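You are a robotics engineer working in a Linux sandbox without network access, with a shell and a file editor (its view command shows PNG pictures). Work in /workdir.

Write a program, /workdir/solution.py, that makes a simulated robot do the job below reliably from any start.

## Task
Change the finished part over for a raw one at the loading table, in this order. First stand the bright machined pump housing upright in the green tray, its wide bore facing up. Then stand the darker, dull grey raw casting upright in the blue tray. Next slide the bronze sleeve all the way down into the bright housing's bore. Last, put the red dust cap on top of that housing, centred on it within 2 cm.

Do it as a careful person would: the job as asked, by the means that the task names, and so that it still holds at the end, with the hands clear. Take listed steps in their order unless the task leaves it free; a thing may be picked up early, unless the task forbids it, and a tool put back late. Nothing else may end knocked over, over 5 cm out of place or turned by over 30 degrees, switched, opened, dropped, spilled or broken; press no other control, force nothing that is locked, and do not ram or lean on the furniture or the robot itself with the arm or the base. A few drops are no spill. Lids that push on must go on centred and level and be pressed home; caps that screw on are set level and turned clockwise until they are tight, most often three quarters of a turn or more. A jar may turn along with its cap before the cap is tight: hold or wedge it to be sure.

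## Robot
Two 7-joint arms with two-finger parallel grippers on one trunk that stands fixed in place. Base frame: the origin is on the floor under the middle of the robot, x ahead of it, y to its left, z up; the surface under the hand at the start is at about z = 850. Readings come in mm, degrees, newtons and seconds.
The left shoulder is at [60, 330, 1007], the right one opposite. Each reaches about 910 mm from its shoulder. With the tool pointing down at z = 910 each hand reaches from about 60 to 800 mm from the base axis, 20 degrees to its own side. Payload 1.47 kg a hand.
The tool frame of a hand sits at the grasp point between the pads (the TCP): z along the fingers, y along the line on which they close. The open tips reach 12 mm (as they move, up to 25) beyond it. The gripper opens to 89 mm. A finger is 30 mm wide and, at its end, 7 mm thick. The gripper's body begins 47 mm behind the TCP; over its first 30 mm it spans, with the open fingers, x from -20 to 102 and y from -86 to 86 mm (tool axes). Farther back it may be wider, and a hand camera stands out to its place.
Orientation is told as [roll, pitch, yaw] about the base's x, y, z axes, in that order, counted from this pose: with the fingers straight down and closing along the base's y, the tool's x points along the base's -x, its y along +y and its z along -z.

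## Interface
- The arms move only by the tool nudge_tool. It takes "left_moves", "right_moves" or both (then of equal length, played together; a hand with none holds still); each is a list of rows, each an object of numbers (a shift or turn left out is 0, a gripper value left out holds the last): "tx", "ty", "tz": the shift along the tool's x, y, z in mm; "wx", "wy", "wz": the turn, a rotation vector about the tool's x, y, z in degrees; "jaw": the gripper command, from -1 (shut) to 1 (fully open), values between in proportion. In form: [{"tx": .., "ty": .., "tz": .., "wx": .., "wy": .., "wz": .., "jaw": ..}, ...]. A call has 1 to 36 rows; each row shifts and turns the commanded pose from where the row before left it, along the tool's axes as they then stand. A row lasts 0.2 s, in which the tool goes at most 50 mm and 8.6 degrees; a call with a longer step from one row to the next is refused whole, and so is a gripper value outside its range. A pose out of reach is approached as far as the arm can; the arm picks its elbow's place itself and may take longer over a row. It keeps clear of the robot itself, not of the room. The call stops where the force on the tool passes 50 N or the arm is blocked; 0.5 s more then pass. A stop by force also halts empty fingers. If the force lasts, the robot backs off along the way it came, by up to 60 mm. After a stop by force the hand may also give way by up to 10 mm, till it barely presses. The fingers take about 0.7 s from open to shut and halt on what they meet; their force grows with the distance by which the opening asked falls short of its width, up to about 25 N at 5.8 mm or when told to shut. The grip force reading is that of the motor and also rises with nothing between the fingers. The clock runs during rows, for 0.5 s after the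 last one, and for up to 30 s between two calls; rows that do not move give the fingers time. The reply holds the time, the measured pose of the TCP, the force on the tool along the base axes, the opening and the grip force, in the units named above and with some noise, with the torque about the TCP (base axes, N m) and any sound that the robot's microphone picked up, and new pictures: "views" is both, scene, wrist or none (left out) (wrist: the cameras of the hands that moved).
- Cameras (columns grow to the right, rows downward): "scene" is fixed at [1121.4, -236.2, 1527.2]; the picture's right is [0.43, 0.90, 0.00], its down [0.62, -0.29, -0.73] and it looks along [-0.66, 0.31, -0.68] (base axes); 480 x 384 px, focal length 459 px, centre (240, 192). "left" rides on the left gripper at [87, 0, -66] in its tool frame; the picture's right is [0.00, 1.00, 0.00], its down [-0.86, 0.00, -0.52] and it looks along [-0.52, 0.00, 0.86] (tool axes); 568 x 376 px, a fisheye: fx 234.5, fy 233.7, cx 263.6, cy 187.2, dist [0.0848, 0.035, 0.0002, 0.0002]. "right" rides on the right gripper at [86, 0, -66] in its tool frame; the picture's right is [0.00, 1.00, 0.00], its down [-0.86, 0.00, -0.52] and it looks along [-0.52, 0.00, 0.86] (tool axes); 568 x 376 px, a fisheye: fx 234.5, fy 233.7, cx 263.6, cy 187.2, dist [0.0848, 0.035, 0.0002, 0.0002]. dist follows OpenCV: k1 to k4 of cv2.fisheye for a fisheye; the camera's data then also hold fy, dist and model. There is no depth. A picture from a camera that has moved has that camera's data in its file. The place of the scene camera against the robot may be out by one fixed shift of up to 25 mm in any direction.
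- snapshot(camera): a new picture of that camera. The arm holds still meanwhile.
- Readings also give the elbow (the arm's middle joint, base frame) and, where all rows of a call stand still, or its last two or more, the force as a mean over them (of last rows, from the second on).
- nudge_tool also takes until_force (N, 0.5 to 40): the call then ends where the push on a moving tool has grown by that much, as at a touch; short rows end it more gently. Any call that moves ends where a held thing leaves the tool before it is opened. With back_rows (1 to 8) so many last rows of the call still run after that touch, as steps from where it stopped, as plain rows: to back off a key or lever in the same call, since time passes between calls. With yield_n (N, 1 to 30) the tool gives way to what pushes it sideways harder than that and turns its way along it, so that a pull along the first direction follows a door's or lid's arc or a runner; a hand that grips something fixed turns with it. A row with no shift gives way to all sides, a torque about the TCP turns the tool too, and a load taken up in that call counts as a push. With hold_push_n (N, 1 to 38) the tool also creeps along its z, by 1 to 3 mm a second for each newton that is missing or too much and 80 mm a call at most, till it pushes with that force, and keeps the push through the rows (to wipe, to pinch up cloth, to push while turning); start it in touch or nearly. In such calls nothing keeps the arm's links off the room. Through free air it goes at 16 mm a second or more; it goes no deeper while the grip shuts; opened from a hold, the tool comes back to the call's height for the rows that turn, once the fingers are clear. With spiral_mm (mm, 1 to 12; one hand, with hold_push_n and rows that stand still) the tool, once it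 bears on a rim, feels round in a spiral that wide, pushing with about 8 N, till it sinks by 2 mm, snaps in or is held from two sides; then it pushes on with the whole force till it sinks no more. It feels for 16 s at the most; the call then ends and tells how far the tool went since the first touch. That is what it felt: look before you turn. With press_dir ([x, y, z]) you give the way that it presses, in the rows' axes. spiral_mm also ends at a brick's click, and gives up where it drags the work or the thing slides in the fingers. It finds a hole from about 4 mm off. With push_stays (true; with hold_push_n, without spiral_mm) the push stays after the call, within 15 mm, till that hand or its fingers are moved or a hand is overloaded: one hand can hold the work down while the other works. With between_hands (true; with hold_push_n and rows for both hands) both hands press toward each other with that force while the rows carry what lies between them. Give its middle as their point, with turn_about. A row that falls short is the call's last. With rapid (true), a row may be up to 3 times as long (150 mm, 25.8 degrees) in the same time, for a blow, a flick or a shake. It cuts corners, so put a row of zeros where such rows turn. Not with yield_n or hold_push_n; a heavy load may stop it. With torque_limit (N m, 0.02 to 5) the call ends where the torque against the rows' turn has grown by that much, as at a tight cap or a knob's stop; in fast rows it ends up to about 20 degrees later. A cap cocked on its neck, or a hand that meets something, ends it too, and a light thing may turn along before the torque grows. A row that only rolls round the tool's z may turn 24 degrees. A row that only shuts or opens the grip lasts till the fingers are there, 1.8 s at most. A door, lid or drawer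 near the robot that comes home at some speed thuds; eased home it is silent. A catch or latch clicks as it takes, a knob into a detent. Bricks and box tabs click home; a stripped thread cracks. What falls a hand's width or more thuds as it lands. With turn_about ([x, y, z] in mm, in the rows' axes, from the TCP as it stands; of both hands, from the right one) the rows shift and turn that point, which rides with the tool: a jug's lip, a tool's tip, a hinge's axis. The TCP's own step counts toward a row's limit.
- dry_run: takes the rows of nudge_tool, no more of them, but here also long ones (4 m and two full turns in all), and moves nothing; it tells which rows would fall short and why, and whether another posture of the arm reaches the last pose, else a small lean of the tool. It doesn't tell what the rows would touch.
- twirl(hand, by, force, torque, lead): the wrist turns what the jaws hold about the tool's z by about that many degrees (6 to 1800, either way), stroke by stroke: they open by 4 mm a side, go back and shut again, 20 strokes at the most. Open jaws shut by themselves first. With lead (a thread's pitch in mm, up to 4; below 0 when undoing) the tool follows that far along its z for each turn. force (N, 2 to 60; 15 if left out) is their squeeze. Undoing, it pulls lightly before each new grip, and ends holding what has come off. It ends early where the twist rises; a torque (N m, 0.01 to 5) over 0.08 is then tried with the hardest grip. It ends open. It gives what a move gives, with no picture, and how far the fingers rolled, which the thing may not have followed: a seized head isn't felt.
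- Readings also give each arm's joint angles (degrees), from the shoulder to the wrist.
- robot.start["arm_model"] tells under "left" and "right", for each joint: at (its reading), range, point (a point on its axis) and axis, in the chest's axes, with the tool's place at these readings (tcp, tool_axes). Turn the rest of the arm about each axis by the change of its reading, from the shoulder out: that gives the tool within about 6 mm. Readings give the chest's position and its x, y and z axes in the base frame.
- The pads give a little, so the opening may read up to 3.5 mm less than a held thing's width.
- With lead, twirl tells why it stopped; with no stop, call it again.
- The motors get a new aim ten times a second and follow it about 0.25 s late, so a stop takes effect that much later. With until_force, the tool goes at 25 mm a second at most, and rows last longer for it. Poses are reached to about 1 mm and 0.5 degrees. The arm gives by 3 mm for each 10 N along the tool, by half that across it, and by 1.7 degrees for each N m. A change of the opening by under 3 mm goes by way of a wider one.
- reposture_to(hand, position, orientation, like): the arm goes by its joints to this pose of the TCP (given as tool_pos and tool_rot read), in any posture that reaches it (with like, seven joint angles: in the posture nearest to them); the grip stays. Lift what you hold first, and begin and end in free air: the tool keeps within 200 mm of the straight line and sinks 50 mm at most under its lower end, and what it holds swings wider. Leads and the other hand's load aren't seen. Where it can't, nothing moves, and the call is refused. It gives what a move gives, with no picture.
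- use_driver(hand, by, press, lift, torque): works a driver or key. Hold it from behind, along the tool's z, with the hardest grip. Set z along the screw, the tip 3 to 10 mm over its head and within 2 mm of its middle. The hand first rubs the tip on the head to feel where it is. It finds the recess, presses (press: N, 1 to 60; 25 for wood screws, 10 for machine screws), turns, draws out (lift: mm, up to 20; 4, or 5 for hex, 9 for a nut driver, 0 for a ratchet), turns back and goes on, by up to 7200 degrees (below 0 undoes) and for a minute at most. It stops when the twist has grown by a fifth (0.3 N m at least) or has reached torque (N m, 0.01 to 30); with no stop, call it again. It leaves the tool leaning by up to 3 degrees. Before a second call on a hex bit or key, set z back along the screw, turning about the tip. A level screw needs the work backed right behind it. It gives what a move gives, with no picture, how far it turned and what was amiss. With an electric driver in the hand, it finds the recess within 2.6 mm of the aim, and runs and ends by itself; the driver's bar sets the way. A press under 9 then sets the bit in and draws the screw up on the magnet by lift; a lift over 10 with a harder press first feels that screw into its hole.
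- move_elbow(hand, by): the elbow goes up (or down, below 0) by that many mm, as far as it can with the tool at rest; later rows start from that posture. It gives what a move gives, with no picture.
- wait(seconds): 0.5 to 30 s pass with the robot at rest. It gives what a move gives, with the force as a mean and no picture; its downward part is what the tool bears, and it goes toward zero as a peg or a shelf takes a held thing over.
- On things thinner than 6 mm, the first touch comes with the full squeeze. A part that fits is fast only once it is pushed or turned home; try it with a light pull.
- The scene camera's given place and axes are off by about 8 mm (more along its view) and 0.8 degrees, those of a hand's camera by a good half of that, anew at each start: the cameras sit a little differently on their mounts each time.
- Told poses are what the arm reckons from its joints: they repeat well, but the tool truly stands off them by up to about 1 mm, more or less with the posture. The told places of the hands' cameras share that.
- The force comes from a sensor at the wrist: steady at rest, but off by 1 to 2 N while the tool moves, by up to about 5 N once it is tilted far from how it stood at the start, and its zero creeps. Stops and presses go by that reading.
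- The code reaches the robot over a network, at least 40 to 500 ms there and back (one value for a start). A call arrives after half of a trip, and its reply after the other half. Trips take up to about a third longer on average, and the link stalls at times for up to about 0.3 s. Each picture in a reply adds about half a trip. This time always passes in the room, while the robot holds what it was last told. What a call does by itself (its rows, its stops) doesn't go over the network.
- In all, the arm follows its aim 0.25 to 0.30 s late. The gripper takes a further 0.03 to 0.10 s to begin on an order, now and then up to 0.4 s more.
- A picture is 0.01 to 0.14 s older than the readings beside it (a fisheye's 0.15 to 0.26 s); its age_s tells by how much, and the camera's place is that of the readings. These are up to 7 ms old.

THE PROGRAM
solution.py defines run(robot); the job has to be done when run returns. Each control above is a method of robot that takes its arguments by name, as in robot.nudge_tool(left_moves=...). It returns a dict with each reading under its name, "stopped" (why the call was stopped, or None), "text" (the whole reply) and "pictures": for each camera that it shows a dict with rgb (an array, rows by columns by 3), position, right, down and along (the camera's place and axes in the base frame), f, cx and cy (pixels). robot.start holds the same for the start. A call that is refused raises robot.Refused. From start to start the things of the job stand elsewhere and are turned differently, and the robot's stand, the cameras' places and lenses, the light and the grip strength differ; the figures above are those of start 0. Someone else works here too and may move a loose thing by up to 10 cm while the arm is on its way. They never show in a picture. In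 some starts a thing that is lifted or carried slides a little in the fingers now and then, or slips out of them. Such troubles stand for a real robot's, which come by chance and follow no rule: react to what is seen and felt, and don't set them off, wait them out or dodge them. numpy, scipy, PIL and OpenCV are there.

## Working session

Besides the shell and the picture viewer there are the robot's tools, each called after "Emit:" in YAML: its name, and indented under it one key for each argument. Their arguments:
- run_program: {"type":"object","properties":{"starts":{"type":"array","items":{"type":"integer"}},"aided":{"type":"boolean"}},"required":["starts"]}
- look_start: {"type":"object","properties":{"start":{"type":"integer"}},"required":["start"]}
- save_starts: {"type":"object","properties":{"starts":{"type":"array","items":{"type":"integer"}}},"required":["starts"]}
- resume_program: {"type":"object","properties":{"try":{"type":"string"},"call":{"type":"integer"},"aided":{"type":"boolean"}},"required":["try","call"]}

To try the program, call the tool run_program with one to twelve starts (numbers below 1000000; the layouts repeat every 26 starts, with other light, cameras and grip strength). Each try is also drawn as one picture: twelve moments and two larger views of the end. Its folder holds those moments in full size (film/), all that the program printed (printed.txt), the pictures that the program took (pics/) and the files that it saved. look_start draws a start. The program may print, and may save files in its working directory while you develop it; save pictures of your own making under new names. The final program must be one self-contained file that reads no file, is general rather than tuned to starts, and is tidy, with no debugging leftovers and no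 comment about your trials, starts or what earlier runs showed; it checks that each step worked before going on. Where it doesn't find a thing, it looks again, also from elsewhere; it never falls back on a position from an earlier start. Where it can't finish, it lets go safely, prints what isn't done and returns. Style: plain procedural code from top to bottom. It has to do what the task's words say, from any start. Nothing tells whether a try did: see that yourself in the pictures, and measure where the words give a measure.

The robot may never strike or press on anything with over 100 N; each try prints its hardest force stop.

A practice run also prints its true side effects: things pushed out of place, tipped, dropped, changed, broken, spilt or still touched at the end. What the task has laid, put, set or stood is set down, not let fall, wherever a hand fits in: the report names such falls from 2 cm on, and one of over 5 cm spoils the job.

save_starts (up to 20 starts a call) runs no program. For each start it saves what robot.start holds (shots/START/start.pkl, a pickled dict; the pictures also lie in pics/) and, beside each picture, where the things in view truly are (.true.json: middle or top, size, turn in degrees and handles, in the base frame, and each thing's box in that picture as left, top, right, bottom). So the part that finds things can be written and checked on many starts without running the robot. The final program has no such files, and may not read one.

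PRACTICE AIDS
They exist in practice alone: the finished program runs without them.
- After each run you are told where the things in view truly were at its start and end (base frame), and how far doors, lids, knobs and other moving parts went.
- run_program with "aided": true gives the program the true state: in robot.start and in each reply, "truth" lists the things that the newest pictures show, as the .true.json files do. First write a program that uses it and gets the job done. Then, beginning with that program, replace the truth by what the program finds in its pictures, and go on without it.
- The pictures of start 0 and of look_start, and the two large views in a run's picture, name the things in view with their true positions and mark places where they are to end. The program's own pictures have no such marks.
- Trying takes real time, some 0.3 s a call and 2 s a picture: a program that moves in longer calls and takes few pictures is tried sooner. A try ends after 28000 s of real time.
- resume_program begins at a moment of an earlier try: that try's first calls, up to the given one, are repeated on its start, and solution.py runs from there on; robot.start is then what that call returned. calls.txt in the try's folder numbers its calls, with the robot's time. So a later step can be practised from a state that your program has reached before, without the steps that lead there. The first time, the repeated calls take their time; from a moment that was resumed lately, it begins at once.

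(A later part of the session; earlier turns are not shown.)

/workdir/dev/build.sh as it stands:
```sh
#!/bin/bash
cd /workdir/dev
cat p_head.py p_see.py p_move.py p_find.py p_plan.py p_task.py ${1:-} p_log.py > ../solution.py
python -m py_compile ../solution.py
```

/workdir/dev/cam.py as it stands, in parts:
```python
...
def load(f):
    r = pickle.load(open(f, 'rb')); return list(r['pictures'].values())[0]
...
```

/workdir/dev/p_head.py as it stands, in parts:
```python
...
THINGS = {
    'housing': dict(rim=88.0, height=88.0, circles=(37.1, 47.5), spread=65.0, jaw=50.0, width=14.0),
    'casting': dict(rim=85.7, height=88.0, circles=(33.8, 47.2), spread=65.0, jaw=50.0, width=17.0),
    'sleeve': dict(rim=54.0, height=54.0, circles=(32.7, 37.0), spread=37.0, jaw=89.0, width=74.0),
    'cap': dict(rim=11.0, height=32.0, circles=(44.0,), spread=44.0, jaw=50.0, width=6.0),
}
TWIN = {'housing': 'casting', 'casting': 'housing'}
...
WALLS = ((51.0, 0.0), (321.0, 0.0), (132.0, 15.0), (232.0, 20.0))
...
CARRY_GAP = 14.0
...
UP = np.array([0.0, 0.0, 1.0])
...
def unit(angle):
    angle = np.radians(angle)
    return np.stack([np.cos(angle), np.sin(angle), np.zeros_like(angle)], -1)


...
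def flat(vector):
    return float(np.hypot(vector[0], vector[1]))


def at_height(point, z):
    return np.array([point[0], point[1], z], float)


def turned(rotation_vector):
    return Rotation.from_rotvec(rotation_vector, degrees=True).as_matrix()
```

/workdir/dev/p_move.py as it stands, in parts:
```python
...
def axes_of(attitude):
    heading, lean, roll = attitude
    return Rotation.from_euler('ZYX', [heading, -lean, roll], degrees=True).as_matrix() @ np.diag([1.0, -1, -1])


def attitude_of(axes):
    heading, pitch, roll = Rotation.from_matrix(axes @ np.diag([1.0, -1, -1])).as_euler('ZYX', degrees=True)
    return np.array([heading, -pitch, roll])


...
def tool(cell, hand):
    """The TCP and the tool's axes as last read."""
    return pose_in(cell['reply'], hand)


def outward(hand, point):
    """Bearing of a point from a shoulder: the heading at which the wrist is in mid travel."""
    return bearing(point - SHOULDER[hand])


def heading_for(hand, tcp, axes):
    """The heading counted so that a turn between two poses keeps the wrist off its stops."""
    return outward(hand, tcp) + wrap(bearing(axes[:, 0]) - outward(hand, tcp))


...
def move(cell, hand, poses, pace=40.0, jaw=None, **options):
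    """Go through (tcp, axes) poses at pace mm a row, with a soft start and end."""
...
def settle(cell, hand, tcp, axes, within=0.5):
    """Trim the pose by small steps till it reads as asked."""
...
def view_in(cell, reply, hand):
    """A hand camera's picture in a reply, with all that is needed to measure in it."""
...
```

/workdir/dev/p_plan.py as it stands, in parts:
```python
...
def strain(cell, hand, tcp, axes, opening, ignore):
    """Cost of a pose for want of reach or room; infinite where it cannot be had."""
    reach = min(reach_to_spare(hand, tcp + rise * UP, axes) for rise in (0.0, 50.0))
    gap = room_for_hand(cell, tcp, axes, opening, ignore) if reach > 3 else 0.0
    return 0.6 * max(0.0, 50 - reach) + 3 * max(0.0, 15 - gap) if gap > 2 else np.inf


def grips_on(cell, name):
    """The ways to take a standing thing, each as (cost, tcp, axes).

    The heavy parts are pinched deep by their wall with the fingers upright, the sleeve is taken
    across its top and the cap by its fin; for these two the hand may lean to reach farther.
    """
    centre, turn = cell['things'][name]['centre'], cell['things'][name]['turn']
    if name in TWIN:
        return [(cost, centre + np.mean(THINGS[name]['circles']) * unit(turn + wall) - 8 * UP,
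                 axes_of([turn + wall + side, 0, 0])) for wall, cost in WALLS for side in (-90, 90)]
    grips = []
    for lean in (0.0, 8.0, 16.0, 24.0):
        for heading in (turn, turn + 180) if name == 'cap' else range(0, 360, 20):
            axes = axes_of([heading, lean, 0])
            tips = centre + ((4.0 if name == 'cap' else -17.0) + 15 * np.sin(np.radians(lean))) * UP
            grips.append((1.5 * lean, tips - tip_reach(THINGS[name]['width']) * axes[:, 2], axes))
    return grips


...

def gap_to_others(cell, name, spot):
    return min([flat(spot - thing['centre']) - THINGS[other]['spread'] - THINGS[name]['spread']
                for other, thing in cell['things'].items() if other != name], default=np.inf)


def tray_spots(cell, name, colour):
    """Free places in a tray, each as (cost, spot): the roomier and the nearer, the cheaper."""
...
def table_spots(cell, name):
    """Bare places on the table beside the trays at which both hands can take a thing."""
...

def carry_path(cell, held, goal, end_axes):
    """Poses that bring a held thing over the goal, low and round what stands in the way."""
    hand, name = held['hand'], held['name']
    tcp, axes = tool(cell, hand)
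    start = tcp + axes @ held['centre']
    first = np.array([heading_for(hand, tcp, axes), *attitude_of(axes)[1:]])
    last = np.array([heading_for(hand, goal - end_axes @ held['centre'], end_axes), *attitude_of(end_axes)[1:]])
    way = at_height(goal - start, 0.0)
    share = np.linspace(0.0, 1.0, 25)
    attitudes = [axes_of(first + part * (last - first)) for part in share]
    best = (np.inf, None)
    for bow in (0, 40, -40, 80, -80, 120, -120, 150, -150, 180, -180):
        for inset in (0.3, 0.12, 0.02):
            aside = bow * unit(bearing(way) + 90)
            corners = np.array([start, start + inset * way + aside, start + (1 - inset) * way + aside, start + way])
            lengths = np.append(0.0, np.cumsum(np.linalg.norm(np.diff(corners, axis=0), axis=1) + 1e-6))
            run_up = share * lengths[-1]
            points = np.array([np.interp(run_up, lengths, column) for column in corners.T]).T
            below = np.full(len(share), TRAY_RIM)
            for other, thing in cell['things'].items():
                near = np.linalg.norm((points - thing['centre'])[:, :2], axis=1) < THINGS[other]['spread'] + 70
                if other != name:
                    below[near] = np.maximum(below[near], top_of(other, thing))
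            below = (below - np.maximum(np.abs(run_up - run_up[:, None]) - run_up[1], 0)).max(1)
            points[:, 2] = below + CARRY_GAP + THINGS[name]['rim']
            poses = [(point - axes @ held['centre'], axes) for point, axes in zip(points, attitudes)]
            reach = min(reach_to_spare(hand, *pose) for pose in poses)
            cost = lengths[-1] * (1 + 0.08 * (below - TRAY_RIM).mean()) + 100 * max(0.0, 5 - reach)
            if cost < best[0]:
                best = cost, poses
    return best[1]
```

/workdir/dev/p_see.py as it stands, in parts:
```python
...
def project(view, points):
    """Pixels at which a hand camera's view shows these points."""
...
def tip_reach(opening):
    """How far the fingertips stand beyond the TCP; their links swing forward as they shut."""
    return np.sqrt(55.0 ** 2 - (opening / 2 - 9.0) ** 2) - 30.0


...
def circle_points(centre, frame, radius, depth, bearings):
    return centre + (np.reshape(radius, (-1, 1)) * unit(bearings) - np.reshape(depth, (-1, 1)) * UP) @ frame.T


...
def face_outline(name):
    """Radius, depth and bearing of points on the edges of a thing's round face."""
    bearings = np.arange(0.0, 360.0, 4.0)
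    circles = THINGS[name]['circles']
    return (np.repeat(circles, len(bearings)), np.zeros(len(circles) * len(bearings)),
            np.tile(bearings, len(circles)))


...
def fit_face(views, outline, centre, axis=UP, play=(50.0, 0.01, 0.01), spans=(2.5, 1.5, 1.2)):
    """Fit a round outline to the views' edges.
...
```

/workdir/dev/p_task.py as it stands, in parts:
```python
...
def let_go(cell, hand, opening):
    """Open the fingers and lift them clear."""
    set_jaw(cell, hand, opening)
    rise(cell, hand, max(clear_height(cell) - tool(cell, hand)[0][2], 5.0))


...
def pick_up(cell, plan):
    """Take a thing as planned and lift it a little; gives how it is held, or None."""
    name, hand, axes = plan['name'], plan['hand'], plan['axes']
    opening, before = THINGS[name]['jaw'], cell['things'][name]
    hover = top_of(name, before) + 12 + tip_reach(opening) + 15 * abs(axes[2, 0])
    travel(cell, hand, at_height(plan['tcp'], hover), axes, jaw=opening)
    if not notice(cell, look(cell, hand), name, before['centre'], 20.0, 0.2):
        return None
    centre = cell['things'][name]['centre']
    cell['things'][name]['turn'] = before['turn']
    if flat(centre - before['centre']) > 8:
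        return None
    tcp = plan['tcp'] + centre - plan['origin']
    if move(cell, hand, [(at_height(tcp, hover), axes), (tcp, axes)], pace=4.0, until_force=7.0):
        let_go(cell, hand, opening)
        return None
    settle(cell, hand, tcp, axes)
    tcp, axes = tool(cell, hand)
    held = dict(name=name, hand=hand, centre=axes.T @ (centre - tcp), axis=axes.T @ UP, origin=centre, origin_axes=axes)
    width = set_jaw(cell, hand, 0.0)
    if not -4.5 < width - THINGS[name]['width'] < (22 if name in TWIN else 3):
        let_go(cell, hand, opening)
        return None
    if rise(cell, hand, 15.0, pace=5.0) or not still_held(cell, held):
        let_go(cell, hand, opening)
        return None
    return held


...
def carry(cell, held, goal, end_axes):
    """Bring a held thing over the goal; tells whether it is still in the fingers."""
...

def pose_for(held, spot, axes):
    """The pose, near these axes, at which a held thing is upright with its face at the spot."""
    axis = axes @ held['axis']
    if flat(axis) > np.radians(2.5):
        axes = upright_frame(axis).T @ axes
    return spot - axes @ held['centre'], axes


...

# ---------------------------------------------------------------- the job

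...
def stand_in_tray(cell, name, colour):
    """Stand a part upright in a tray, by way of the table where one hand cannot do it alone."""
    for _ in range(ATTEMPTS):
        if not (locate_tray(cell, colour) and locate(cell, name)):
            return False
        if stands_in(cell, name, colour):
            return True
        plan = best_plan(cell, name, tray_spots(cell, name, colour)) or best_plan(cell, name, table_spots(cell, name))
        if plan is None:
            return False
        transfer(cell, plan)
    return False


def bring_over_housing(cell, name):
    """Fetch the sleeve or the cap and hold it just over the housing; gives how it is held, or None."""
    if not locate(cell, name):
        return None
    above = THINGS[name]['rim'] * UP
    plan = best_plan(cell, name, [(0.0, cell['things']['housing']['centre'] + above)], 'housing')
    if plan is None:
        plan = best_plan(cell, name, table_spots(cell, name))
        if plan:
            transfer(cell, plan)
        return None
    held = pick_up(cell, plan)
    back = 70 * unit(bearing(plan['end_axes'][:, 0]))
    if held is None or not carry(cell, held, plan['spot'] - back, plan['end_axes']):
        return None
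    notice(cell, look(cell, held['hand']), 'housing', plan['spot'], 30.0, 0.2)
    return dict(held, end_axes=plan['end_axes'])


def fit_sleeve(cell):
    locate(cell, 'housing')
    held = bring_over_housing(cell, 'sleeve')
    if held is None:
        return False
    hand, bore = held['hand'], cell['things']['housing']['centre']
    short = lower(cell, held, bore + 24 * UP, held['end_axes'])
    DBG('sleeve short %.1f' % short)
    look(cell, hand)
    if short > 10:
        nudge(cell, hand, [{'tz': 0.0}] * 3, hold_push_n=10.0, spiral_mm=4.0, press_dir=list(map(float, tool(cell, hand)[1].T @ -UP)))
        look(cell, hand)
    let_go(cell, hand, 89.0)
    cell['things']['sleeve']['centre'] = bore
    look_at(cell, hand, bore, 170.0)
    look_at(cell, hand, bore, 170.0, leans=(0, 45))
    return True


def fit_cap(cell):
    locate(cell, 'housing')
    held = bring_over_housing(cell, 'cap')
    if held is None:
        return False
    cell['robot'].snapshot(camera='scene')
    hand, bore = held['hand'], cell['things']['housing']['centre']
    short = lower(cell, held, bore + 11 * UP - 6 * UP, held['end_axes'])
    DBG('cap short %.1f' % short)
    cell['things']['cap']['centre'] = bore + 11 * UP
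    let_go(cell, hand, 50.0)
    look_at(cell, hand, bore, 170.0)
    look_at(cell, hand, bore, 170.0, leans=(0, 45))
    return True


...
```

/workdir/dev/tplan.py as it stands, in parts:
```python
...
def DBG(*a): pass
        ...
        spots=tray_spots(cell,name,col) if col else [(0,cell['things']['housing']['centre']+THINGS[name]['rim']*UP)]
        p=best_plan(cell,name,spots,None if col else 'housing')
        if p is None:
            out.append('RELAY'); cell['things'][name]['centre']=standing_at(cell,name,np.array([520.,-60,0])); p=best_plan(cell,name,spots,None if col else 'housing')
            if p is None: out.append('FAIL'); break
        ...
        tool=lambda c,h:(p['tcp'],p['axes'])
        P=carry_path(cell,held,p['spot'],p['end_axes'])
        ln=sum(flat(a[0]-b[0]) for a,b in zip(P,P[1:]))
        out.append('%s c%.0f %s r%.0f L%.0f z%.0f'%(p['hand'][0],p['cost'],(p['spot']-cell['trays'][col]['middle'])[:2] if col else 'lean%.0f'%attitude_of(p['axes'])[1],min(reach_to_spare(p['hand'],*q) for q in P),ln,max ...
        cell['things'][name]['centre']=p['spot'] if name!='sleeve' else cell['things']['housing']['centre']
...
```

```bash
cd /workdir/dev; python - <<'E'
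s=open('p_plan.py').read()
s=s.replace("return 0.6 * max(0.0, 50 - reach) +","return max(0.0, 30 - reach) +")
a=s.index("def grips_on"); b=s.index("def gap_to_others")
s=s[:a]+'''def tipping(hand, point, angle):
    """The turn that points upright fingers outward by this angle and so brings the wrist nearer."""
    return turned(angle * unit(outward(hand, point) - 90))


def grips_on(cell, name, hand):
    """The ways to take a standing thing, each as (cost, tcp, axes, the axes with it upright).

    The heavy parts are pinched deep by their wall and line up with the fingers. The sleeve is
    taken across its top and the cap by its fin; these two stay upright in a leaning hand.
    """
    centre, turn = cell['things'][name]['centre'], cell['things'][name]['turn']
    grips = []
    if name in TWIN:
        for wall, cost in WALLS:
            tcp = centre + np.mean(THINGS[name]['circles']) * unit(turn + wall) - 8 * UP
            for side in (-90, 90):
                axes = axes_of([turn + wall + side, 0, 0])
                grips += [(cost + 12 * tip, tcp, tipping(hand, tcp, tip) @ axes, axes) for tip in (0, 5, 10, 15)]
        return grips
    for lean in (0.0, 8.0, 16.0, 24.0):
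        for heading in (turn, turn + 180) if name == 'cap' else range(0, 360, 20):
            axes = axes_of([heading, lean, 0])
            tips = centre + ((4.0 if name == 'cap' else -17.0) + 15 * np.sin(np.radians(lean))) * UP
            grips.append((1.5 * lean, tips - tip_reach(THINGS[name]['width']) * axes[:, 2], axes, axes))
    return grips


def best_plan(cell, name, spots, onto=None, limit=np.inf):
    """The easiest way for one hand to take a thing to one of the (cost, spot) pairs, or None."""
    centre, opening, rim = cell['things'][name]['centre'], THINGS[name]['jaw'], THINGS[name]['rim']
    picks = [(cost + strain(cell, hand, tcp, axes, opening, [name]), hand, tcp, axes, upright)
             for hand in SHOULDER for cost, tcp, axes, upright in grips_on(cell, name, hand)]
    picks.sort(key=lambda pick: pick[0])
    landings = [(cost + 12 * tip, spot, tip) for cost, spot in spots for tip in ((0, 3, 6) if name in TWIN else (0,))]
    best = dict(cost=limit)
    for spot_cost, spot, tip in sorted(landings, key=lambda landing: landing[0]):
        for pick_cost, hand, tcp, axes, upright in picks:
            if spot_cost + pick_cost >= best['cost']:
                break
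            if flat(spot - SHOULDER[hand]) > 800 and name in TWIN:
                continue
            lean = tipping(hand, spot, tip)
            goal = spot + rim * (lean @ UP - UP) + 48 * flat(lean @ UP) * UP
            for turn in np.arange(-180.0, 180.0, 15.0):
                spin = lean @ turned(turn * UP)
                there = goal + spin @ (tcp - centre), spin @ upright
                heading = heading_for(hand, *there)
                cost = (spot_cost + pick_cost + 0.08 * abs(heading - heading_for(hand, tcp, axes))
                        + 0.08 * abs(heading - outward(hand, spot)))
                if cost < best['cost']:
                    cost += strain(cell, hand, *there, opening, [name, onto])
                if cost < best['cost']:
                    best = dict(cost=cost, name=name, hand=hand, origin=centre, tcp=tcp, axes=axes, upright=upright,
                                spot=spot, goal=goal, end_axes=there[1], end_axis=lean @ UP)
    DBG('plan', name, *([best['hand'], 'cost %.0f' % best['cost'], best['tcp'], attitude_of(best['axes']), best['spot'], attitude_of(best['end_axes'])] if 'hand' in best else []))
    return best if 'hand' in best else None


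'''+s[b:]
open('p_plan.py','w').write(s)
s=open('tplan.py').read()
s=s.replace("p=best_plan(cell,name,spots,None if col else 'housing')\n        if p is None:\n","p=best_plan(cell,name,spots,None if col else 'housing',115)\n        if p is None:\n")
s=s.replace("carry_path(cell,held,p['spot']","carry_path(cell,held,p['goal']").replace("out.append('%s c%.0f %s","out.append('t%.0f/%.0f '%(np.degrees(flat(p['axes'][:,2])),np.degrees(flat(p['end_axis'])))+'%s c%.0f %s").replace("else 'lean%.0f'%attitude_of(p['axes'])[1]","else ''")
open('tplan.py','w').write(s)
E
python tplan.py
```

```text
0 t0/0 l c13 [ 47. -52.] r33 L276 z979 | t0/0 l c0 [-31.  35.] r38 L384 z977 | t8/0 l c12  r66 L465 z1012 | t0/0 l c11  r35 L302 z996 0.1s
1 t0/0 r c41 [  0. -52.] r31 L238 z979 | t0/0 l c21 [-47.  52.] r26 L451 z977 | t8/0 l c12  r72 L382 z1012 | t0/0 l c10  r41 L284 z996 0.4s
2 t0/0 r c21 [ 31. -52.] r38 L249 z979 | t0/0 r c16 [-31.  35.] r31 L395 z977 | t8/0 r c16  r57 L479 z1012 | t8/0 r c13  r63 L275 z998 0.3s
3 t0/0 r c44 [-62. -70.] r34 L218 z979 | t0/0 l c40 [-47.  52.] r13 L522 z996 | t0/0 l c12  r56 L262 z1010 | t8/0 l c13  r105 L181 z998 0.8s
4 t0/0 r c101 [-62. -70.] r6 L232 z979 | RELAY | t0/0 r c3 [-31.  35.] r53 L189 z977 | t16/0 l c24  r65 L334 z1014 | t8/0 l c28  r35 L271 z998 0.7s
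5 t0/0 l c10 [ 47. -52.] r42 L276 z979 | t0/0 l c0 [-31. -35.] r38 L452 z977 | t0/0 l c5  r42 L339 z1010 | t0/0 l c2  r47 L297 z996 0.1s
6 t0/0 r c47 [-62. -70.] r31 L212 z979 | t0/0 l c38 [-62.  70.] r24 L514 z996 | t0/0 l c2  r49 L312 z1010 | t16/0 l c52  r106 L146 z999 0.8s
7 t0/0 l c8 [ 47. -52.] r49 L276 z979 | t0/0 l c1 [-31.  35.] r40 L384 z977 | t0/0 l c10  r57 L399 z1010 | t0/0 l c7  r63 L292 z996 0.1s
8 t0/0 r c44 [-62. -70.] r39 L218 z979 | t0/0 l c12 [-47.  52.] r33 L516 z996 | t0/0 l c9  r75 L370 z1010 | t0/0 l c4  r90 L216 z996 0.4s
9 t0/0 l c40 [ 47. -52.] r32 L293 z979 | t0/0 l c10 [-47.  52.] r35 L361 z977 | t8/0 l c16  r42 L446 z1012 | t8/0 l c15  r48 L281 z998 0.4s
10 t0/0 l c8 [ 47. -52.] r70 L275 z979 | t0/0 l c0 [16. 35.] r43 L386 z977 | t0/0 l c0  r74 L391 z1010 | t0/0 l c0  r80 L297 z996 0.1s
11 t0/0 l c10 [ 47. -52.] r52 L274 z979 | t0/0 l c0 [-31. -35.] r37 L452 z977 | t0/0 l c5  r41 L488 z1010 | t0/0 l c1  r47 L283 z996 0.1s
12 t0/0 l c36 [ 47. -52.] r36 L300 z979 | t0/0 l c5 [-47.  52.] r37 L362 z977 | t8/0 l c12  r51 L330 z1012 | t8/0 l c12  r58 L307 z998 0.2s
13 t0/0 r c45 [-62. -70.] r38 L226 z979 | t0/0 r c31 [-31. -35.] r30 L648 z996 | t0/0 r c3  r43 L245 z1010 | t0/0 r c4  r49 L215 z996 0.2s
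14 t0/0 l c8 [ 47. -52.] r63 L275 z979 | t0/0 l c0 [ 0. 35.] r35 L384 z977 | t0/0 l c0  r65 L331 z1010 | t0/0 l c3  r71 L276 z996 0.1s
15 t0/0 r c42 [  0. -52.] r30 L238 z979 | t0/0 l c21 [-47.  52.] r26 L451 z977 | t16/0 r c28  r56 L545 z1014 | t0/0 l c8  r40 L295 z996 0.4s
16 RELAY | t0/0 l c105 [-62. -70.] r9 L208 z979 | RELAY | t0/0 r c16 [-47. -52.] r31 L239 z977 | t16/0 l c32  r36 L260 z1014 | t16/0 l c31  r43 L269 z999 0.4s
17 t0/0 l c27 [ 16. -52.] r35 L263 z979 | t0/0 l c3 [-31.  52.] r45 L405 z977 | t8/0 l c13  r63 L337 z1012 | t8/0 l c19  r70 L263 z998 0.1s
18 t0/0 r c20 [ 31. -52.] r36 L249 z979 | t0/0 r c18 [-31.  35.] r28 L395 z977 | t8/0 r c17  r55 L488 z1012 | t0/0 l c11  r35 L303 z996 0.3s
19 t0/0 l c39 [ 47. -52.] r33 L293 z979 | t0/0 l c10 [-47.  52.] r35 L361 z977 | t8/0 l c15  r42 L455 z1012 | t8/0 l c13  r49 L268 z998 0.4s
20 RELAY | t0/3 l c136 [-62. -70.] r18 L169 z979 | RELAY | t0/0 r c10 [-47. -52.] r33 L260 z977 | t23/0 l c36  r62 L378 z1015 | t16/0 l c41  r33 L295 z999 0.8s
21 t0/0 r c9 [ 47. -52.] r43 L265 z979 | t0/0 r c12 [-31.  35.] r54 L395 z977 | t8/0 l c14  r79 L352 z1012 | t0/0 r c6  r40 L308 z996 0.2s
22 t0/0 l c38 [ 16. -52.] r24 L263 z979 | t0/0 l c3 [-47.  52.] r36 L406 z996 | t8/0 l c13  r56 L312 z1012 | t8/0 l c17  r53 L270 z998 0.2s
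23 t0/0 r c53 [-62. -70.] r29 L210 z979 | t0/0 l c51 [-62.  70.] r11 L514 z977 | t8/0 l c13  r45 L402 z1012 | t0/0 l c13  r41 L212 z996 0.7s
24 t0/0 l c8 [ 47. -52.] r71 L275 z979 | t0/0 l c0 [16. 35.] r46 L386 z977 | t0/0 l c0  r76 L487 z1010 | t0/0 l c6  r78 L302 z996 0.1s
25 t0/0 r c72 [-62. -70.] r31 L215 z979 | RELAY | t0/0 r c3 [-31.  35.] r71 L222 z977 | t16/0 r c25  r63 L285 z1014 | t8/0 r c26  r33 L201 z998 0.4s
```

```bash
cd /workdir/dev; python - <<'E'
s=open('p_plan.py').read()
s=s.replace('''def carry_path(''','''def plan_for(cell, name, spots, onto=None):
    """A plan to one of the spots or, where that is hard, to a place on the table that both hands reach."""
    plan = best_plan(cell, name, spots, onto, limit=115.0)
    if plan is None and max(flat(cell['things'][name]['centre'] - shoulder) for shoulder in SHOULDER.values()) > 655:
        plan = best_plan(cell, name, table_spots(cell, name))
        if plan:
            return dict(plan, halfway=True)
    return plan or best_plan(cell, name, spots, onto)


def carry_path(''')
s=s.replace("spot=spot, goal=goal, end_axes=there[1], end_axis=lean @ UP)","spot=spot, goal=goal, end_axes=there[1], end_axis=lean @ UP, halfway=False)")
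s=s.replace("points[:, 2] = below + CARRY_GAP + THINGS[name]['rim']","points[:, 2] = below + CARRY_GAP + THINGS[name]['rim'] + dip")
s=s.replace("    best = (np.inf, None)\n    for bow","    dip = np.array([48 * flat(axes @ held['axis']) for axes in attitudes])\n    best = (np.inf, None)\n    for bow")
open('p_plan.py','w').write(s)
s=open('p_task.py').read()
a=s.index("def pose_for"); b=s.index("# ---------------------------------------------------------------- the job")
s=s[:a]+'''def pose_for(held, goal):
    """The pose, near the planned one, at which a held thing stands as planned with its face at the goal."""
    axes = held['end_axes']
    error = np.cross(axes @ held['axis'], held['end_axis'])
    if np.linalg.norm(error) > np.radians(2.5):
        axes = turned(np.degrees(error)) @ axes
    return goal - axes @ held['centre'], axes


def lower(cell, held, goal, force=5.0):
    """Lower a held thing toward a goal till it bears; gives how far above the goal it stopped."""
    hand = held['hand']
    tcp, axes = pose_for(held, goal)
    move(cell, hand, [(at_height(tcp, tool(cell, hand)[0][2]), axes)], pace=20.0)
    settle(cell, hand, at_height(tcp, tool(cell, hand)[0][2]), axes)
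    move(cell, hand, [(tcp - 6 * UP, axes)], pace=2.5, until_force=force)
    return tool(cell, hand)[0][2] - tcp[2]


def transfer(cell, plan):
    """Take a thing to the planned spot and set it down; tells whether it was set down there."""
    name = plan['name']
    held = pick_up(cell, plan)
    if held is None or not carry(cell, held, plan['goal'], plan['end_axes']):
        return False
    short = lower(cell, held, plan['goal'])
    DBG('lowered', name, 'short %.1f' % short)
    let_go(cell, held['hand'], THINGS[name]['jaw'])
    cell['things'][name]['centre'] = plan['spot']
    return True


'''+s[b:]
s=s.replace("held = dict(name=name, hand=hand, centre=axes.T @ (centre - tcp), axis=axes.T @ UP, origin=centre, origin_axes=axes)","held = dict(plan, centre=axes.T @ (centre - tcp), axis=plan['upright'].T @ UP)")
s=s.replace("plan = best_plan(cell, name, tray_spots(cell, name, colour)) or best_plan(cell, name, table_spots(cell, name))","plan = plan_for(cell, name, tray_spots(cell, name, colour))")
s=s.replace('''    plan = best_plan(cell, name, [(0.0, cell['things']['housing']['centre'] + above)], 'housing')
    if plan is None:
        plan = best_plan(cell, name, table_spots(cell, name))
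        if plan:
''','''    plan = plan_for(cell, name, [(0.0, cell['things']['housing']['centre'] + above)], 'housing')
    if plan is None or plan['halfway']:
        if plan:
''')
s=s.replace("return dict(held, end_axes=plan['end_axes'])","return held")
s=s.replace("bore + 24 * UP, held['end_axes'])","bore + 24 * UP)").replace("bore + 11 * UP - 6 * UP, held['end_axes'])","bore + 11 * UP - 6 * UP)")
open('p_task.py','w').write(s)
E
./build.sh
```

```text
(no output)
```

Emit:
run_program:
  starts: [0]
  aided: true

```text
start 0: the program ran to its end; ended at 245 s after 81 calls; force stops 0; side effects: none; picture: runs/007_start0/film.png
truly, at the start (base frame, mm): machined pump housing middle [544.0, -71.0, 898.0], turned -90.0 degrees; green parts tray top [630.0, 225.0, 854.0], turned -90.0 degrees; raw casting middle [557.0, 294.0, 898.0], turned -90.0 degrees; blue parts tray top [587.0, -110.0, 854.0], turned -90.0 degrees; bronze sleeve middle [381.0, -125.0, 877.0], turned 87.0 degrees; No 1 housing's bore top [547.0, -70.0, 888.0], turned -96.0 degrees; dust cap middle [376.0, 195.0, 866.0], turned -178.0 degrees; sponge middle [430.0, 400.0, 866.0]; parts tray middle [587.0, -110.0, 867.0], turned -90.0 degrees; parts tray middle [630.0, 225.0, 867.0], turned -90.0 degrees; left table drawer middle [482.0, 190.0, 726.0], slid to 0.0 (shut 0.0, open 320.0)
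truly, at the end (base frame, mm): machined pump housing middle [544.0, -71.0, 898.0], turned -90.0 degrees; green parts tray top [630.0, 225.0, 854.0], turned -90.0 degrees; raw casting middle [557.0, 294.0, 898.0], turned -90.0 degrees; blue parts tray top [587.0, -110.0, 854.0], turned -90.0 degrees; bronze sleeve middle [381.0, -125.0, 877.0], turned 87.0 degrees; No 1 housing's bore top [547.0, -70.0, 888.0], turned -96.0 degrees; dust cap middle [376.0, 195.0, 866.0], turned -178.0 degrees; chip brush middle [450.0, 550.0, 859.0], turned -90.0 degrees; sponge middle [430.0, 400.0, 866.0]; pin gauge middle [665.0, -575.0, 893.0], turned -90.0 degrees; pin gauge middle [665.0, -543.0, 893.0], turned -90.0 degrees; pin gauge middle [665.0, -511.0, 893.0], turned -90.0 degrees; right table drawer middle [482.0, -460.0, 726.0], slid to 0.0 (shut 0.0, open 320.0); pin gauge block middle [665.0, -575.0, 865.0], turned -90.0 degrees
truly, parts that move: left table drawer slides from 0 (shut) to 320 (open) mm: 0 at the start, 0 to 0 on the way, 0 at the end; right table drawer slides from 0 (shut) to 320 (open) mm: 0 at the start, 0 to 0 on the way, 0 at the end
done False
```

```bash
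cd /workdir/runs/007_start0; cut -c1-200 trace.txt | sed -n 1,70p
```

```text
1 t7 move<go_over<park<travel<look_at<search<calibrate l [ 293.5  563.  1120.7] [45.  -0.2 -0.1] F[0.0, -0.2, 0.2] M[0.02, -0.01, -0.01] op88.9/0 el1285 J[-14 -30 -22 117 -11  91  12] 
2 t13 move<go_over<travel<look_at<search<calibrate r [ 511.9 -133.4 1176.1] [23.7 19.9 -0.1] F[-0.6, -0.2, -0.1] M[0.03, -0.1, -0.01] op88.9/0 el1305 J[ 23 -11   0 101   0  70   0] 
3 t14 look<look_at<search<calibrate r [ 511.8 -133.3 1176. ] [23.8 19.9 -0.1] F[-0.2, 0.0, -0.3] M[0.01, -0.05, -0.01] op88.9/0 el1305 J[ 23 -11   0 101   0  70   0] 
      TRUE machined pump housing ([544.0, -71.0, 898.0], -90.0, 0)
      TRUE green parts tray ([630.0, 225.0, 854.0], -90.0, None)
      TRUE raw casting ([557.0, 294.0, 898.0], -90.0, 0)
      TRUE blue parts tray ([587.0, -110.0, 854.0], -90.0, None)
      TRUE bronze sleeve ([381.0, -125.0, 877.0], 87.0, 0)
      TRUE dust cap ([376.0, 195.0, 866.0], -178.0, 0)
   # notice housing score 0.76 share 0.79 [552.7 -74.2 942. ]
   # notice casting score 0.74 share 0.79 [565.6 299.9 939.7]
   # notice sleeve score 0.86 share 0.55 [ 385.6 -129.2  904. ]
   # notice cap score 0.92 share 0.93 [379.2 196.1 861. ]
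4 t20 move<go_over<travel<look_at<calibrate r [ 364.5 -148.9 1008.3] [131.5   0.2  -0.2] F[0.0, 0.1, -0.3] M[-0.02, 0.01, 0.0] op88.9/0 el1295 J[ 40 -24  -8 134  -3  70 -98] 
5 t21 look<look_at<calibrate r [ 364.6 -149.1 1008.1] [131.4   0.2  -0.2] F[0.1, 0.2, -0.3] M[-0.03, 0.01, -0.01] op88.9/0 el1296 J[ 40 -24  -8 133  -3  70 -98] 
6 t25 move<go_over<travel<look_at<calibrate r [ 400.2 -155.  1008. ] [31.6  0.1 -0.2] F[-0.1, 0.3, -0.2] M[-0.04, -0.02, -0.01] op88.9/0 el1302 J[ 22 -18   4 129   1  69  -6] 
7 t26 look<look_at<calibrate r [ 400.1 -155.  1007.9] [31.7  0.1 -0.2] F[0.0, 0.4, -0.3] M[-0.05, -0.01, -0.01] op88.9/0 el1302 J[ 22 -18   4 129   1  69  -6] 
8 t30 move<go_over<travel<look_at<calibrate r [ 385.4 -128.9 1007.7] [-68.4  -0.   -0.1] F[-0.4, -0.1, -0.4] M[0.02, -0.07, -0.01] op88.9/0 el1300 J[  9 -19  20 128   7  70  94] 
9 t31 look<look_at<calibrate r [ 385.5 -128.8 1007.7] [-68.3  -0.1  -0.1] F[-0.5, 0.0, -0.6] M[0.0, -0.08, -0.01] op88.9/0 el1300 J[  9 -19  20 128   7  70  94] 
10 t34 move<go_over<travel<look_at<calibrate r [ 480.7  -55.7 1106.5] [-28.4  -0.1   0. ] F[-0.3, 0.1, -0.4] M[-0.01, -0.06, 0.0] op88.9/0 el1293 J[13  6 22 88 -2 87 63] 
11 t35 look<look_at<calibrate r [ 480.5  -55.8 1106.4] [-28.5  -0.    0. ] F[-0.2, 0.1, -0.7] M[-0.02, -0.04, 0.01] op88.9/0 el1294 J[13  6 22 88 -2 87 63] 
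12 t40 move<go_over<travel<look_at<calibrate r [ 505.4 -116.9 1106.1] [71.6  0.1 -0.1] F[-0.3, -0.2, -0.4] M[0.04, -0.05, 0.0] op88.9/0 el1296 J[  6   4  21  90  -1  86 -45] 
13 t41 look<look_at<calibrate r [ 505.3 -116.8 1106.1] [71.5  0.1 -0.1] F[-0.1, 0.0, -0.5] M[0.01, -0.04, 0.0] op88.9/0 el1296 J[  6   4  21  90  -1  86 -45] 
   # mount right sleeve [-6.2 -0.3  2.9 -0.4 -0.1 -0. ] 0.29
14 t46 move<go_over<park<travel<look_at<calibrate r [ 294.1 -564.1 1122.2] [-45.1  -0.1  -0.1] F[-0.4, 0.2, -0.3] M[-0.04, -0.06, 0.01] op88.9/0 el1290 J[-31 -28 -10 117  -5  90   5] 
15 t49 move<go_over<travel<look_at<calibrate l [351.6 211.3 982.1] [77.1  0.2 -0. ] F[-0.4, -0.3, 0.0] M[0.01, -0.04, 0.0] op88.9/0 el1274 J[ -8 -35  25 143  15  70  85] 
16 t50 look<look_at<calibrate l [351.6 211.4 982.3] [77.1 -0.   0. ] F[-0.1, -0.2, 0.1] M[0.02, -0.02, 0.0] op88.9/0 el1274 J[ -8 -35  25 143  15  70  85] 
17 t54 move<go_over<travel<look_at<calibrate l [376.6 166.2 984. ] [-22.9  -0.2   0.2] F[0.0, -0.3, 0.1] M[0.03, 0.01, 0.0] op88.9/0 el1296 J[ 13 -23  13 136   5  67   0] 
18 t55 look<look_at<calibrate l [376.4 166.3 984. ] [-22.8  -0.1   0.3] F[-0.1, -0.3, 0.1] M[0.04, -0.02, 0.0] op88.9/0 el1296 J[ 12 -23  13 136   5  67   0] 
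19 t60 move<go_over<travel<look_at<calibrate l [374.3 188.1 984.1] [-122.7    0.1    0.3] F[0.0, -0.2, 0.2] M[0.04, 0.0, 0.0] op88.9/0 el1294 J[ 29 -25  -4 138  -2  66 -97] 
20 t61 look<look_at<calibrate l [374.4 188.  984.2] [-122.6    0.1    0.3] F[0.1, -0.4, 0.2] M[0.05, 0.02, 0.0] op88.9/0 el1294 J[ 29 -25  -4 138  -2  66 -97] 
21 t64 move<go_over<travel<look_at<calibrate l [ 494.6  161.6 1063.2] [-82.6   0.1  -0.2] F[0.1, -0.2, 0.1] M[0.01, 0.01, 0.0] op88.9/0 el1302 J[ 24  -3  -2 104   0  79 -62] 
22 t65 look<look_at<calibrate l [ 494.3  161.5 1063. ] [-82.7   0.1  -0.2] F[0.2, 0.0, 0.2] M[0.0, 0.02, 0.0] op88.9/0 el1302 J[ 24  -3  -2 104   0  79 -62] 
23 t69 move<go_over<travel<look_at<calibrate l [ 458.6  105.3 1063. ] [17.1  0.1  0.2] F[0.2, 0.0, 0.3] M[0.0, 0.02, 0.0] op88.9/0 el1303 J[ 24  -4   6 106   0  78  46] 
24 t70 look<look_at<calibrate l [ 458.6  105.4 1063.1] [17.   0.1  0.1] F[0.1, 0.0, 0.4] M[0.0, 0.02, 0.0] op88.9/0 el1303 J[ 24  -4   5 106   0  78  46] 
   # mount left cap [ 4.8  2.1  4.8 -0.2  0.4  0.1] 0.27
25 t73 move<go_over<travel<look_at<locate_tray<stand_in_tray l [ 535.7  222.4 1088.7] [-12.6  24.9   0.3] F[1.5, -1.2, 2.4] M[0.19, 0.33, 0.06] op88.9/0 el1302 J[ 20 -17  -7 123  -4  49   3] 
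26 t74 look<look_at<locate_tray<stand_in_tray l [ 535.6  222.1 1088.8] [-12.6  24.9   0.3] F[1.4, -1.3, 2.5] M[0.21, 0.34, 0.06] op88.9/0 el1302 J[ 20 -17  -7 123  -4  49   3] 
   # tray green (array([630.3, 222.9, 854. ]), np.float64(0.0))
   # notice casting score 0.76 share 0.73 [560.7 294.1 939.7]
27 t78 move<go_over<park<travel<look_at<locate<stand_in_tray l [ 293.9  564.2 1118.6] [44.8 -0.2 -0.2] F[0.2, -0.5, 0.0] M[0.06, 0.01, 0.0] op88.9/0 el1280 J[ -5 -32 -28 117 -14  92  15] 
28 t82 move<go_over<travel<look_at<locate<stand_in_tray r [ 512.   -94.4 1014.4] [27.8 24.9 -0.2] F[-0.4, 0.6, -0.2] M[-0.07, -0.09, -0.06] op88.9/0 el1304 J[  3 -11  23 129   8  36  -6] 
29 t83 look<look_at<locate<stand_in_tray r [ 512.1  -94.9 1014.7] [27.7 25.  -0.1] F[-0.4, 0.2, -0.2] M[-0.01, -0.07, -0.04] op88.9/0 el1304 J[  3 -11  23 129   8  36  -6] 
   # notice housing score 0.75 share 0.84 [548.  -70.2 942. ]
   # plan housing left cost 13 [574.6 -37.3 934. ] [-39.  -0.   0.] [677.2 170.4 942. ] [-24.  -0.   0.]
30 t88 move<go_over<park<travel<pick_up<transfer<stand_in_tray r [ 292.4 -563.4 1120.4] [-45.1   0.1   0.3] F[-0.2, 0.0, -0.4] M[0.01, -0.04, 0.0] op88.9/0 el1289 J[-30 -28 -11 118  -5  90   6] 
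31 t93 move<go_over<travel<pick_up<transfer<stand_in_tray l [573.9 -37.3 975.2] [-39.2  -0.    0.1] F[-0.2, -0.3, 0.0] M[0.04, -0.02, 0.0] op50.0/0 el1223 J[32 33  6 70 -3 77 -2] 
32 t94 look<pick_up<transfer<stand_in_tray l [573.9 -37.  975.7] [-39.1   0.1   0.1] F[0.0, -0.2, 0.1] M[0.03, 0.0, 0.01] op50.0/0 el1224 J[32 33  6 70 -3 77 -2] 
   # notice housing score 0.60 share 0.27 [548.2 -70.2 942. ]
33 t97 move<go_over<travel<look_at<locate_tray<stand_in_tray l [ 550.8  238.  1089. ] [-10.5  24.9   0. ] F[1.1, -1.5, 2.1] M[0.22, 0.28, 0.08] op88.9/0 el1304 J[ 16 -15  -5 121  -2  49   1] 
34 t98 look<look_at<locate_tray<stand_in_tray l [ 550.9  237.5 1088.9] [-10.5  24.8   0. ] F[1.1, -1.4, 2.1] M[0.2, 0.26, 0.07] op88.9/0 el1304 J[ 16 -15  -5 121  -2  49   2] 
   # tray green (array([630.6, 222.8, 854. ]), np.float64(-179.8))
   # notice casting score 0.78 share 0.79 [560.7 293.9 939.7]
35 t102 move<go_over<park<travel<look_at<locate<stand_in_tray l [ 293.2  563.6 1120.1] [44.6  0.2 -0.2] F[0.1, -0.5, 0.6] M[0.07, 0.0, 0.0] op88.9/0 el1282 J[-10 -32 -24 118 -12  91  13] 
36 t106 move<go_over<travel<look_at<locate<stand_in_tray r [ 507.7  -90.7 1014.1] [27.9 24.7 -0.1] F[-0.3, 0.2, -0.4] M[-0.01, -0.07, -0.03] op88.9/0 el1304 J[  3 -12  24 129   8  37  -6] 
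37 t107 look<look_at<locate<stand_in_tray r [ 507.7  -91.2 1014.3] [27.9 24.8 -0.1] F[-0.5, 0.5, -0.7] M[-0.04, -0.13, -0.05] op88.9/0 el1304 J[  3 -12  24 130   8  37  -6] 
   # notice housing score 0.73 share 0.86 [548.2 -69.9 942. ]
   # plan housing left cost 13 [574.2 -36.5 934. ] [-38.  -0.   0.] [677.7 170.4 942. ] [-23.  -0.   0.]
38 t112 move<go_over<park<travel<pick_up<transfer<stand_in_tray r [ 294.5 -564.5 1120.1] [-44.7   0.1  -0.1] F[-0.7, -0.1, -0.6] M[0.01, -0.1, 0.01] op88.9/0 el1290 J[-30 -28 -11 118  -5  90   5] 
39 t117 move<go_over<travel<pick_up<transfer<stand_in_tray l [571.8 -37.4 975.7] [-38.4  -0.2  -0.1] F[-0.1, -0.1, 0.4] M[0.01, -0.02, 0.0] op50.0/0 el1223 J[27 34 13 70 -7 77  1] 
40 t118 look<pick_up<transfer<stand_in_tray l [572.2 -36.8 975.5] [-38.3  -0.1  -0.1] F[-0.2, -0.4, 0.3] M[0.05, -0.03, 0.0] op50.0/0 el1223 J[27 34 13 70 -7 77  1] 
   # notice housing score 0.61 share 0.29 [548.  -70.2 942. ]
41 t121 move<go_over<travel<look_at<locate_tray<stand_in_tray l [ 550.4  237.9 1088.5] [-10.7  24.9  -0.1] F[0.9, -1.4, 1.9] M[0.22, 0.22, 0.07] op88.9/0 el1304 J[  9 -15   2 121   1  49  -1] 
42 t122 look<look_at<locate_tray<stand_in_tray l [ 550.5  237.5 1088.6] [-10.8  24.8   0. ] F[0.9, -1.4, 2.2] M[0.2, 0.25, 0.07] op88.9/0 el1304 J[  9 -15   2 121   1  49  -1] 
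   # tray green (array([629.9, 222.7, 854. ]), np.float64(-179.8))
   # notice casting score 0.76 share 0.80 [560.7 293.8 939.7]
43 t126 move<go_over<park<travel<look_at<locate<stand_in_tray l [ 291.3  562.5 1118.9] [45.1  0.4 -0.3] F[-0.1, -0.5, 0.3] M[0.07, -0.02, -0.01] op88.9/0 el1283 J[-15 -31 -21 118 -10  90  11] 
44 t130 move<go_over<travel<look_at<locate<stand_in_tray r [ 509.7  -90.4 1018. ] [27.7 24.9  0.3] F[-0.2, 0.1, -0.6] M[0.01, -0.07, -0.01] op88.9/0 el1304 J[  3 -12  24 129   8  37  -6] 
45 t131 look<look_at<locate<stand_in_tray r [ 509.6  -90.7 1018.2] [27.6 25.   0.3] F[-0.5, -0.1, -0.3] M[0.02, -0.1, -0.02] op88.9/0 el1304 J[  3 -12  24 129   8  37  -6] 
   # notice housing score 0.73 share 0.84 [548.2 -70.  942. ]
```

```bash
cd /workdir/dev; cat > tv.py <<'E'
import pickle, json, sys, time, glob, re
for f in ('p_head','p_see','p_move','p_find','p_plan','p_task'): exec(open('/workdir/dev/%s.py'%f).read())
np.set_printoptions(suppress=True, precision=2, linewidth=200)
def DBG(*a): print('   #', *a)
FULL = {'housing': 'machined pump housing', 'casting': 'raw casting', 'sleeve': 'bronze sleeve', 'cap': 'dust cap'}
def mounts(d):
    import os
    return pickle.load(open(d + '/mount.pkl', 'rb')) if os.path.exists(d + '/mount.pkl') else {m[0]: np.array(m[1].split(), float) for m in re.findall(r'# mount (\w+) \w+ \[(.*)\]', open(d + '/trace.txt').read())}
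def loadv(f, mount=None):
    if mount is None: mount = mounts(f.rsplit('/', 1)[0])
    r = pickle.load(open(f, 'rb')); h = [k for k in r['pictures'] if k != 'scene'][0]
    v = view_in(dict(mount=mount), r, h); v['truth'] = {t['name']: t for t in r.get('truth', [])}; v['reply'] = r
    return v
def true_face(v, n):
    t = v['truth'].get(FULL[n])
    if t is None: return None
    c = at_height(t['centre'], t['foot_top_z'][0] + THINGS[n]['rim'])
    return c + (3.2 * unit(t['yaw'] + 90 + 15.) if n in ('housing', 'casting') else 0)
def draw(v, pts=(), k=2):
    a = np.clip(v['image'], 0, 255).astype(np.uint8)[:, :, ::-1].copy()
    a[v['free'] < .5] = a[v['free'] < .5] // 2 + np.array([0, 0, 60], np.uint8)
    a = cv2.resize(a, None, fx=k, fy=k, interpolation=cv2.INTER_CUBIC)
    for P in pts:
        for p in project(v, P): cv2.circle(a, tuple(np.round((p + .5) * k - .5).astype(int).tolist()), 1, (0, 255, 0), -1)
    return a
E
python - <<'E'
from tv import *
v=loadv('../runs/007_start0/v032.pkl')
c,a,q=fit_face([v],face_outline('housing'),np.array([548.2,-70.2,942]))
print(c,q)
for dz in (-1,0,1,2):
    print(dz,fit_face([v],face_outline('housing'),np.array([548.2,-70.2,942+dz])), fit_face([v],face_outline('housing'),np.array([548.2,-70.2,942+dz]),spans=(4,2.5,2)))
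cv2.imwrite('a.png',draw(v,[circle_points(c,np.eye(3),*face_outline('housing'))],3))
E
```

```text
[548.24 -70.24 942.  ] 0.3129251700680272
-1 (array([547.85, -71.02, 941.  ]), array([-0., -0.,  1.]), 0.7346938775510204) (array([547.88, -71.09, 941.  ]), array([-0.,  0.,  1.]), 0.7687074829931972)
0 (array([548.24, -70.24, 942.  ]), array([-0., -0.,  1.]), 0.3129251700680272) (array([548.25, -70.38, 942.  ]), array([-0., -0.,  1.]), 0.3673469387755102)
1 (array([548.97, -69.94, 943.  ]), array([-0., -0.,  1.]), 0.23809523809523808) (array([549.07, -69.88, 943.  ]), array([-0., -0.,  1.]), 0.23129251700680273)
2 (array([549.14, -69.66, 944.  ]), array([ 0., -0.,  1.]), 0.20408163265306123) (array([550.17, -69.63, 944.  ]), array([-0., -0.,  1.]), 0.2857142857142857)
```

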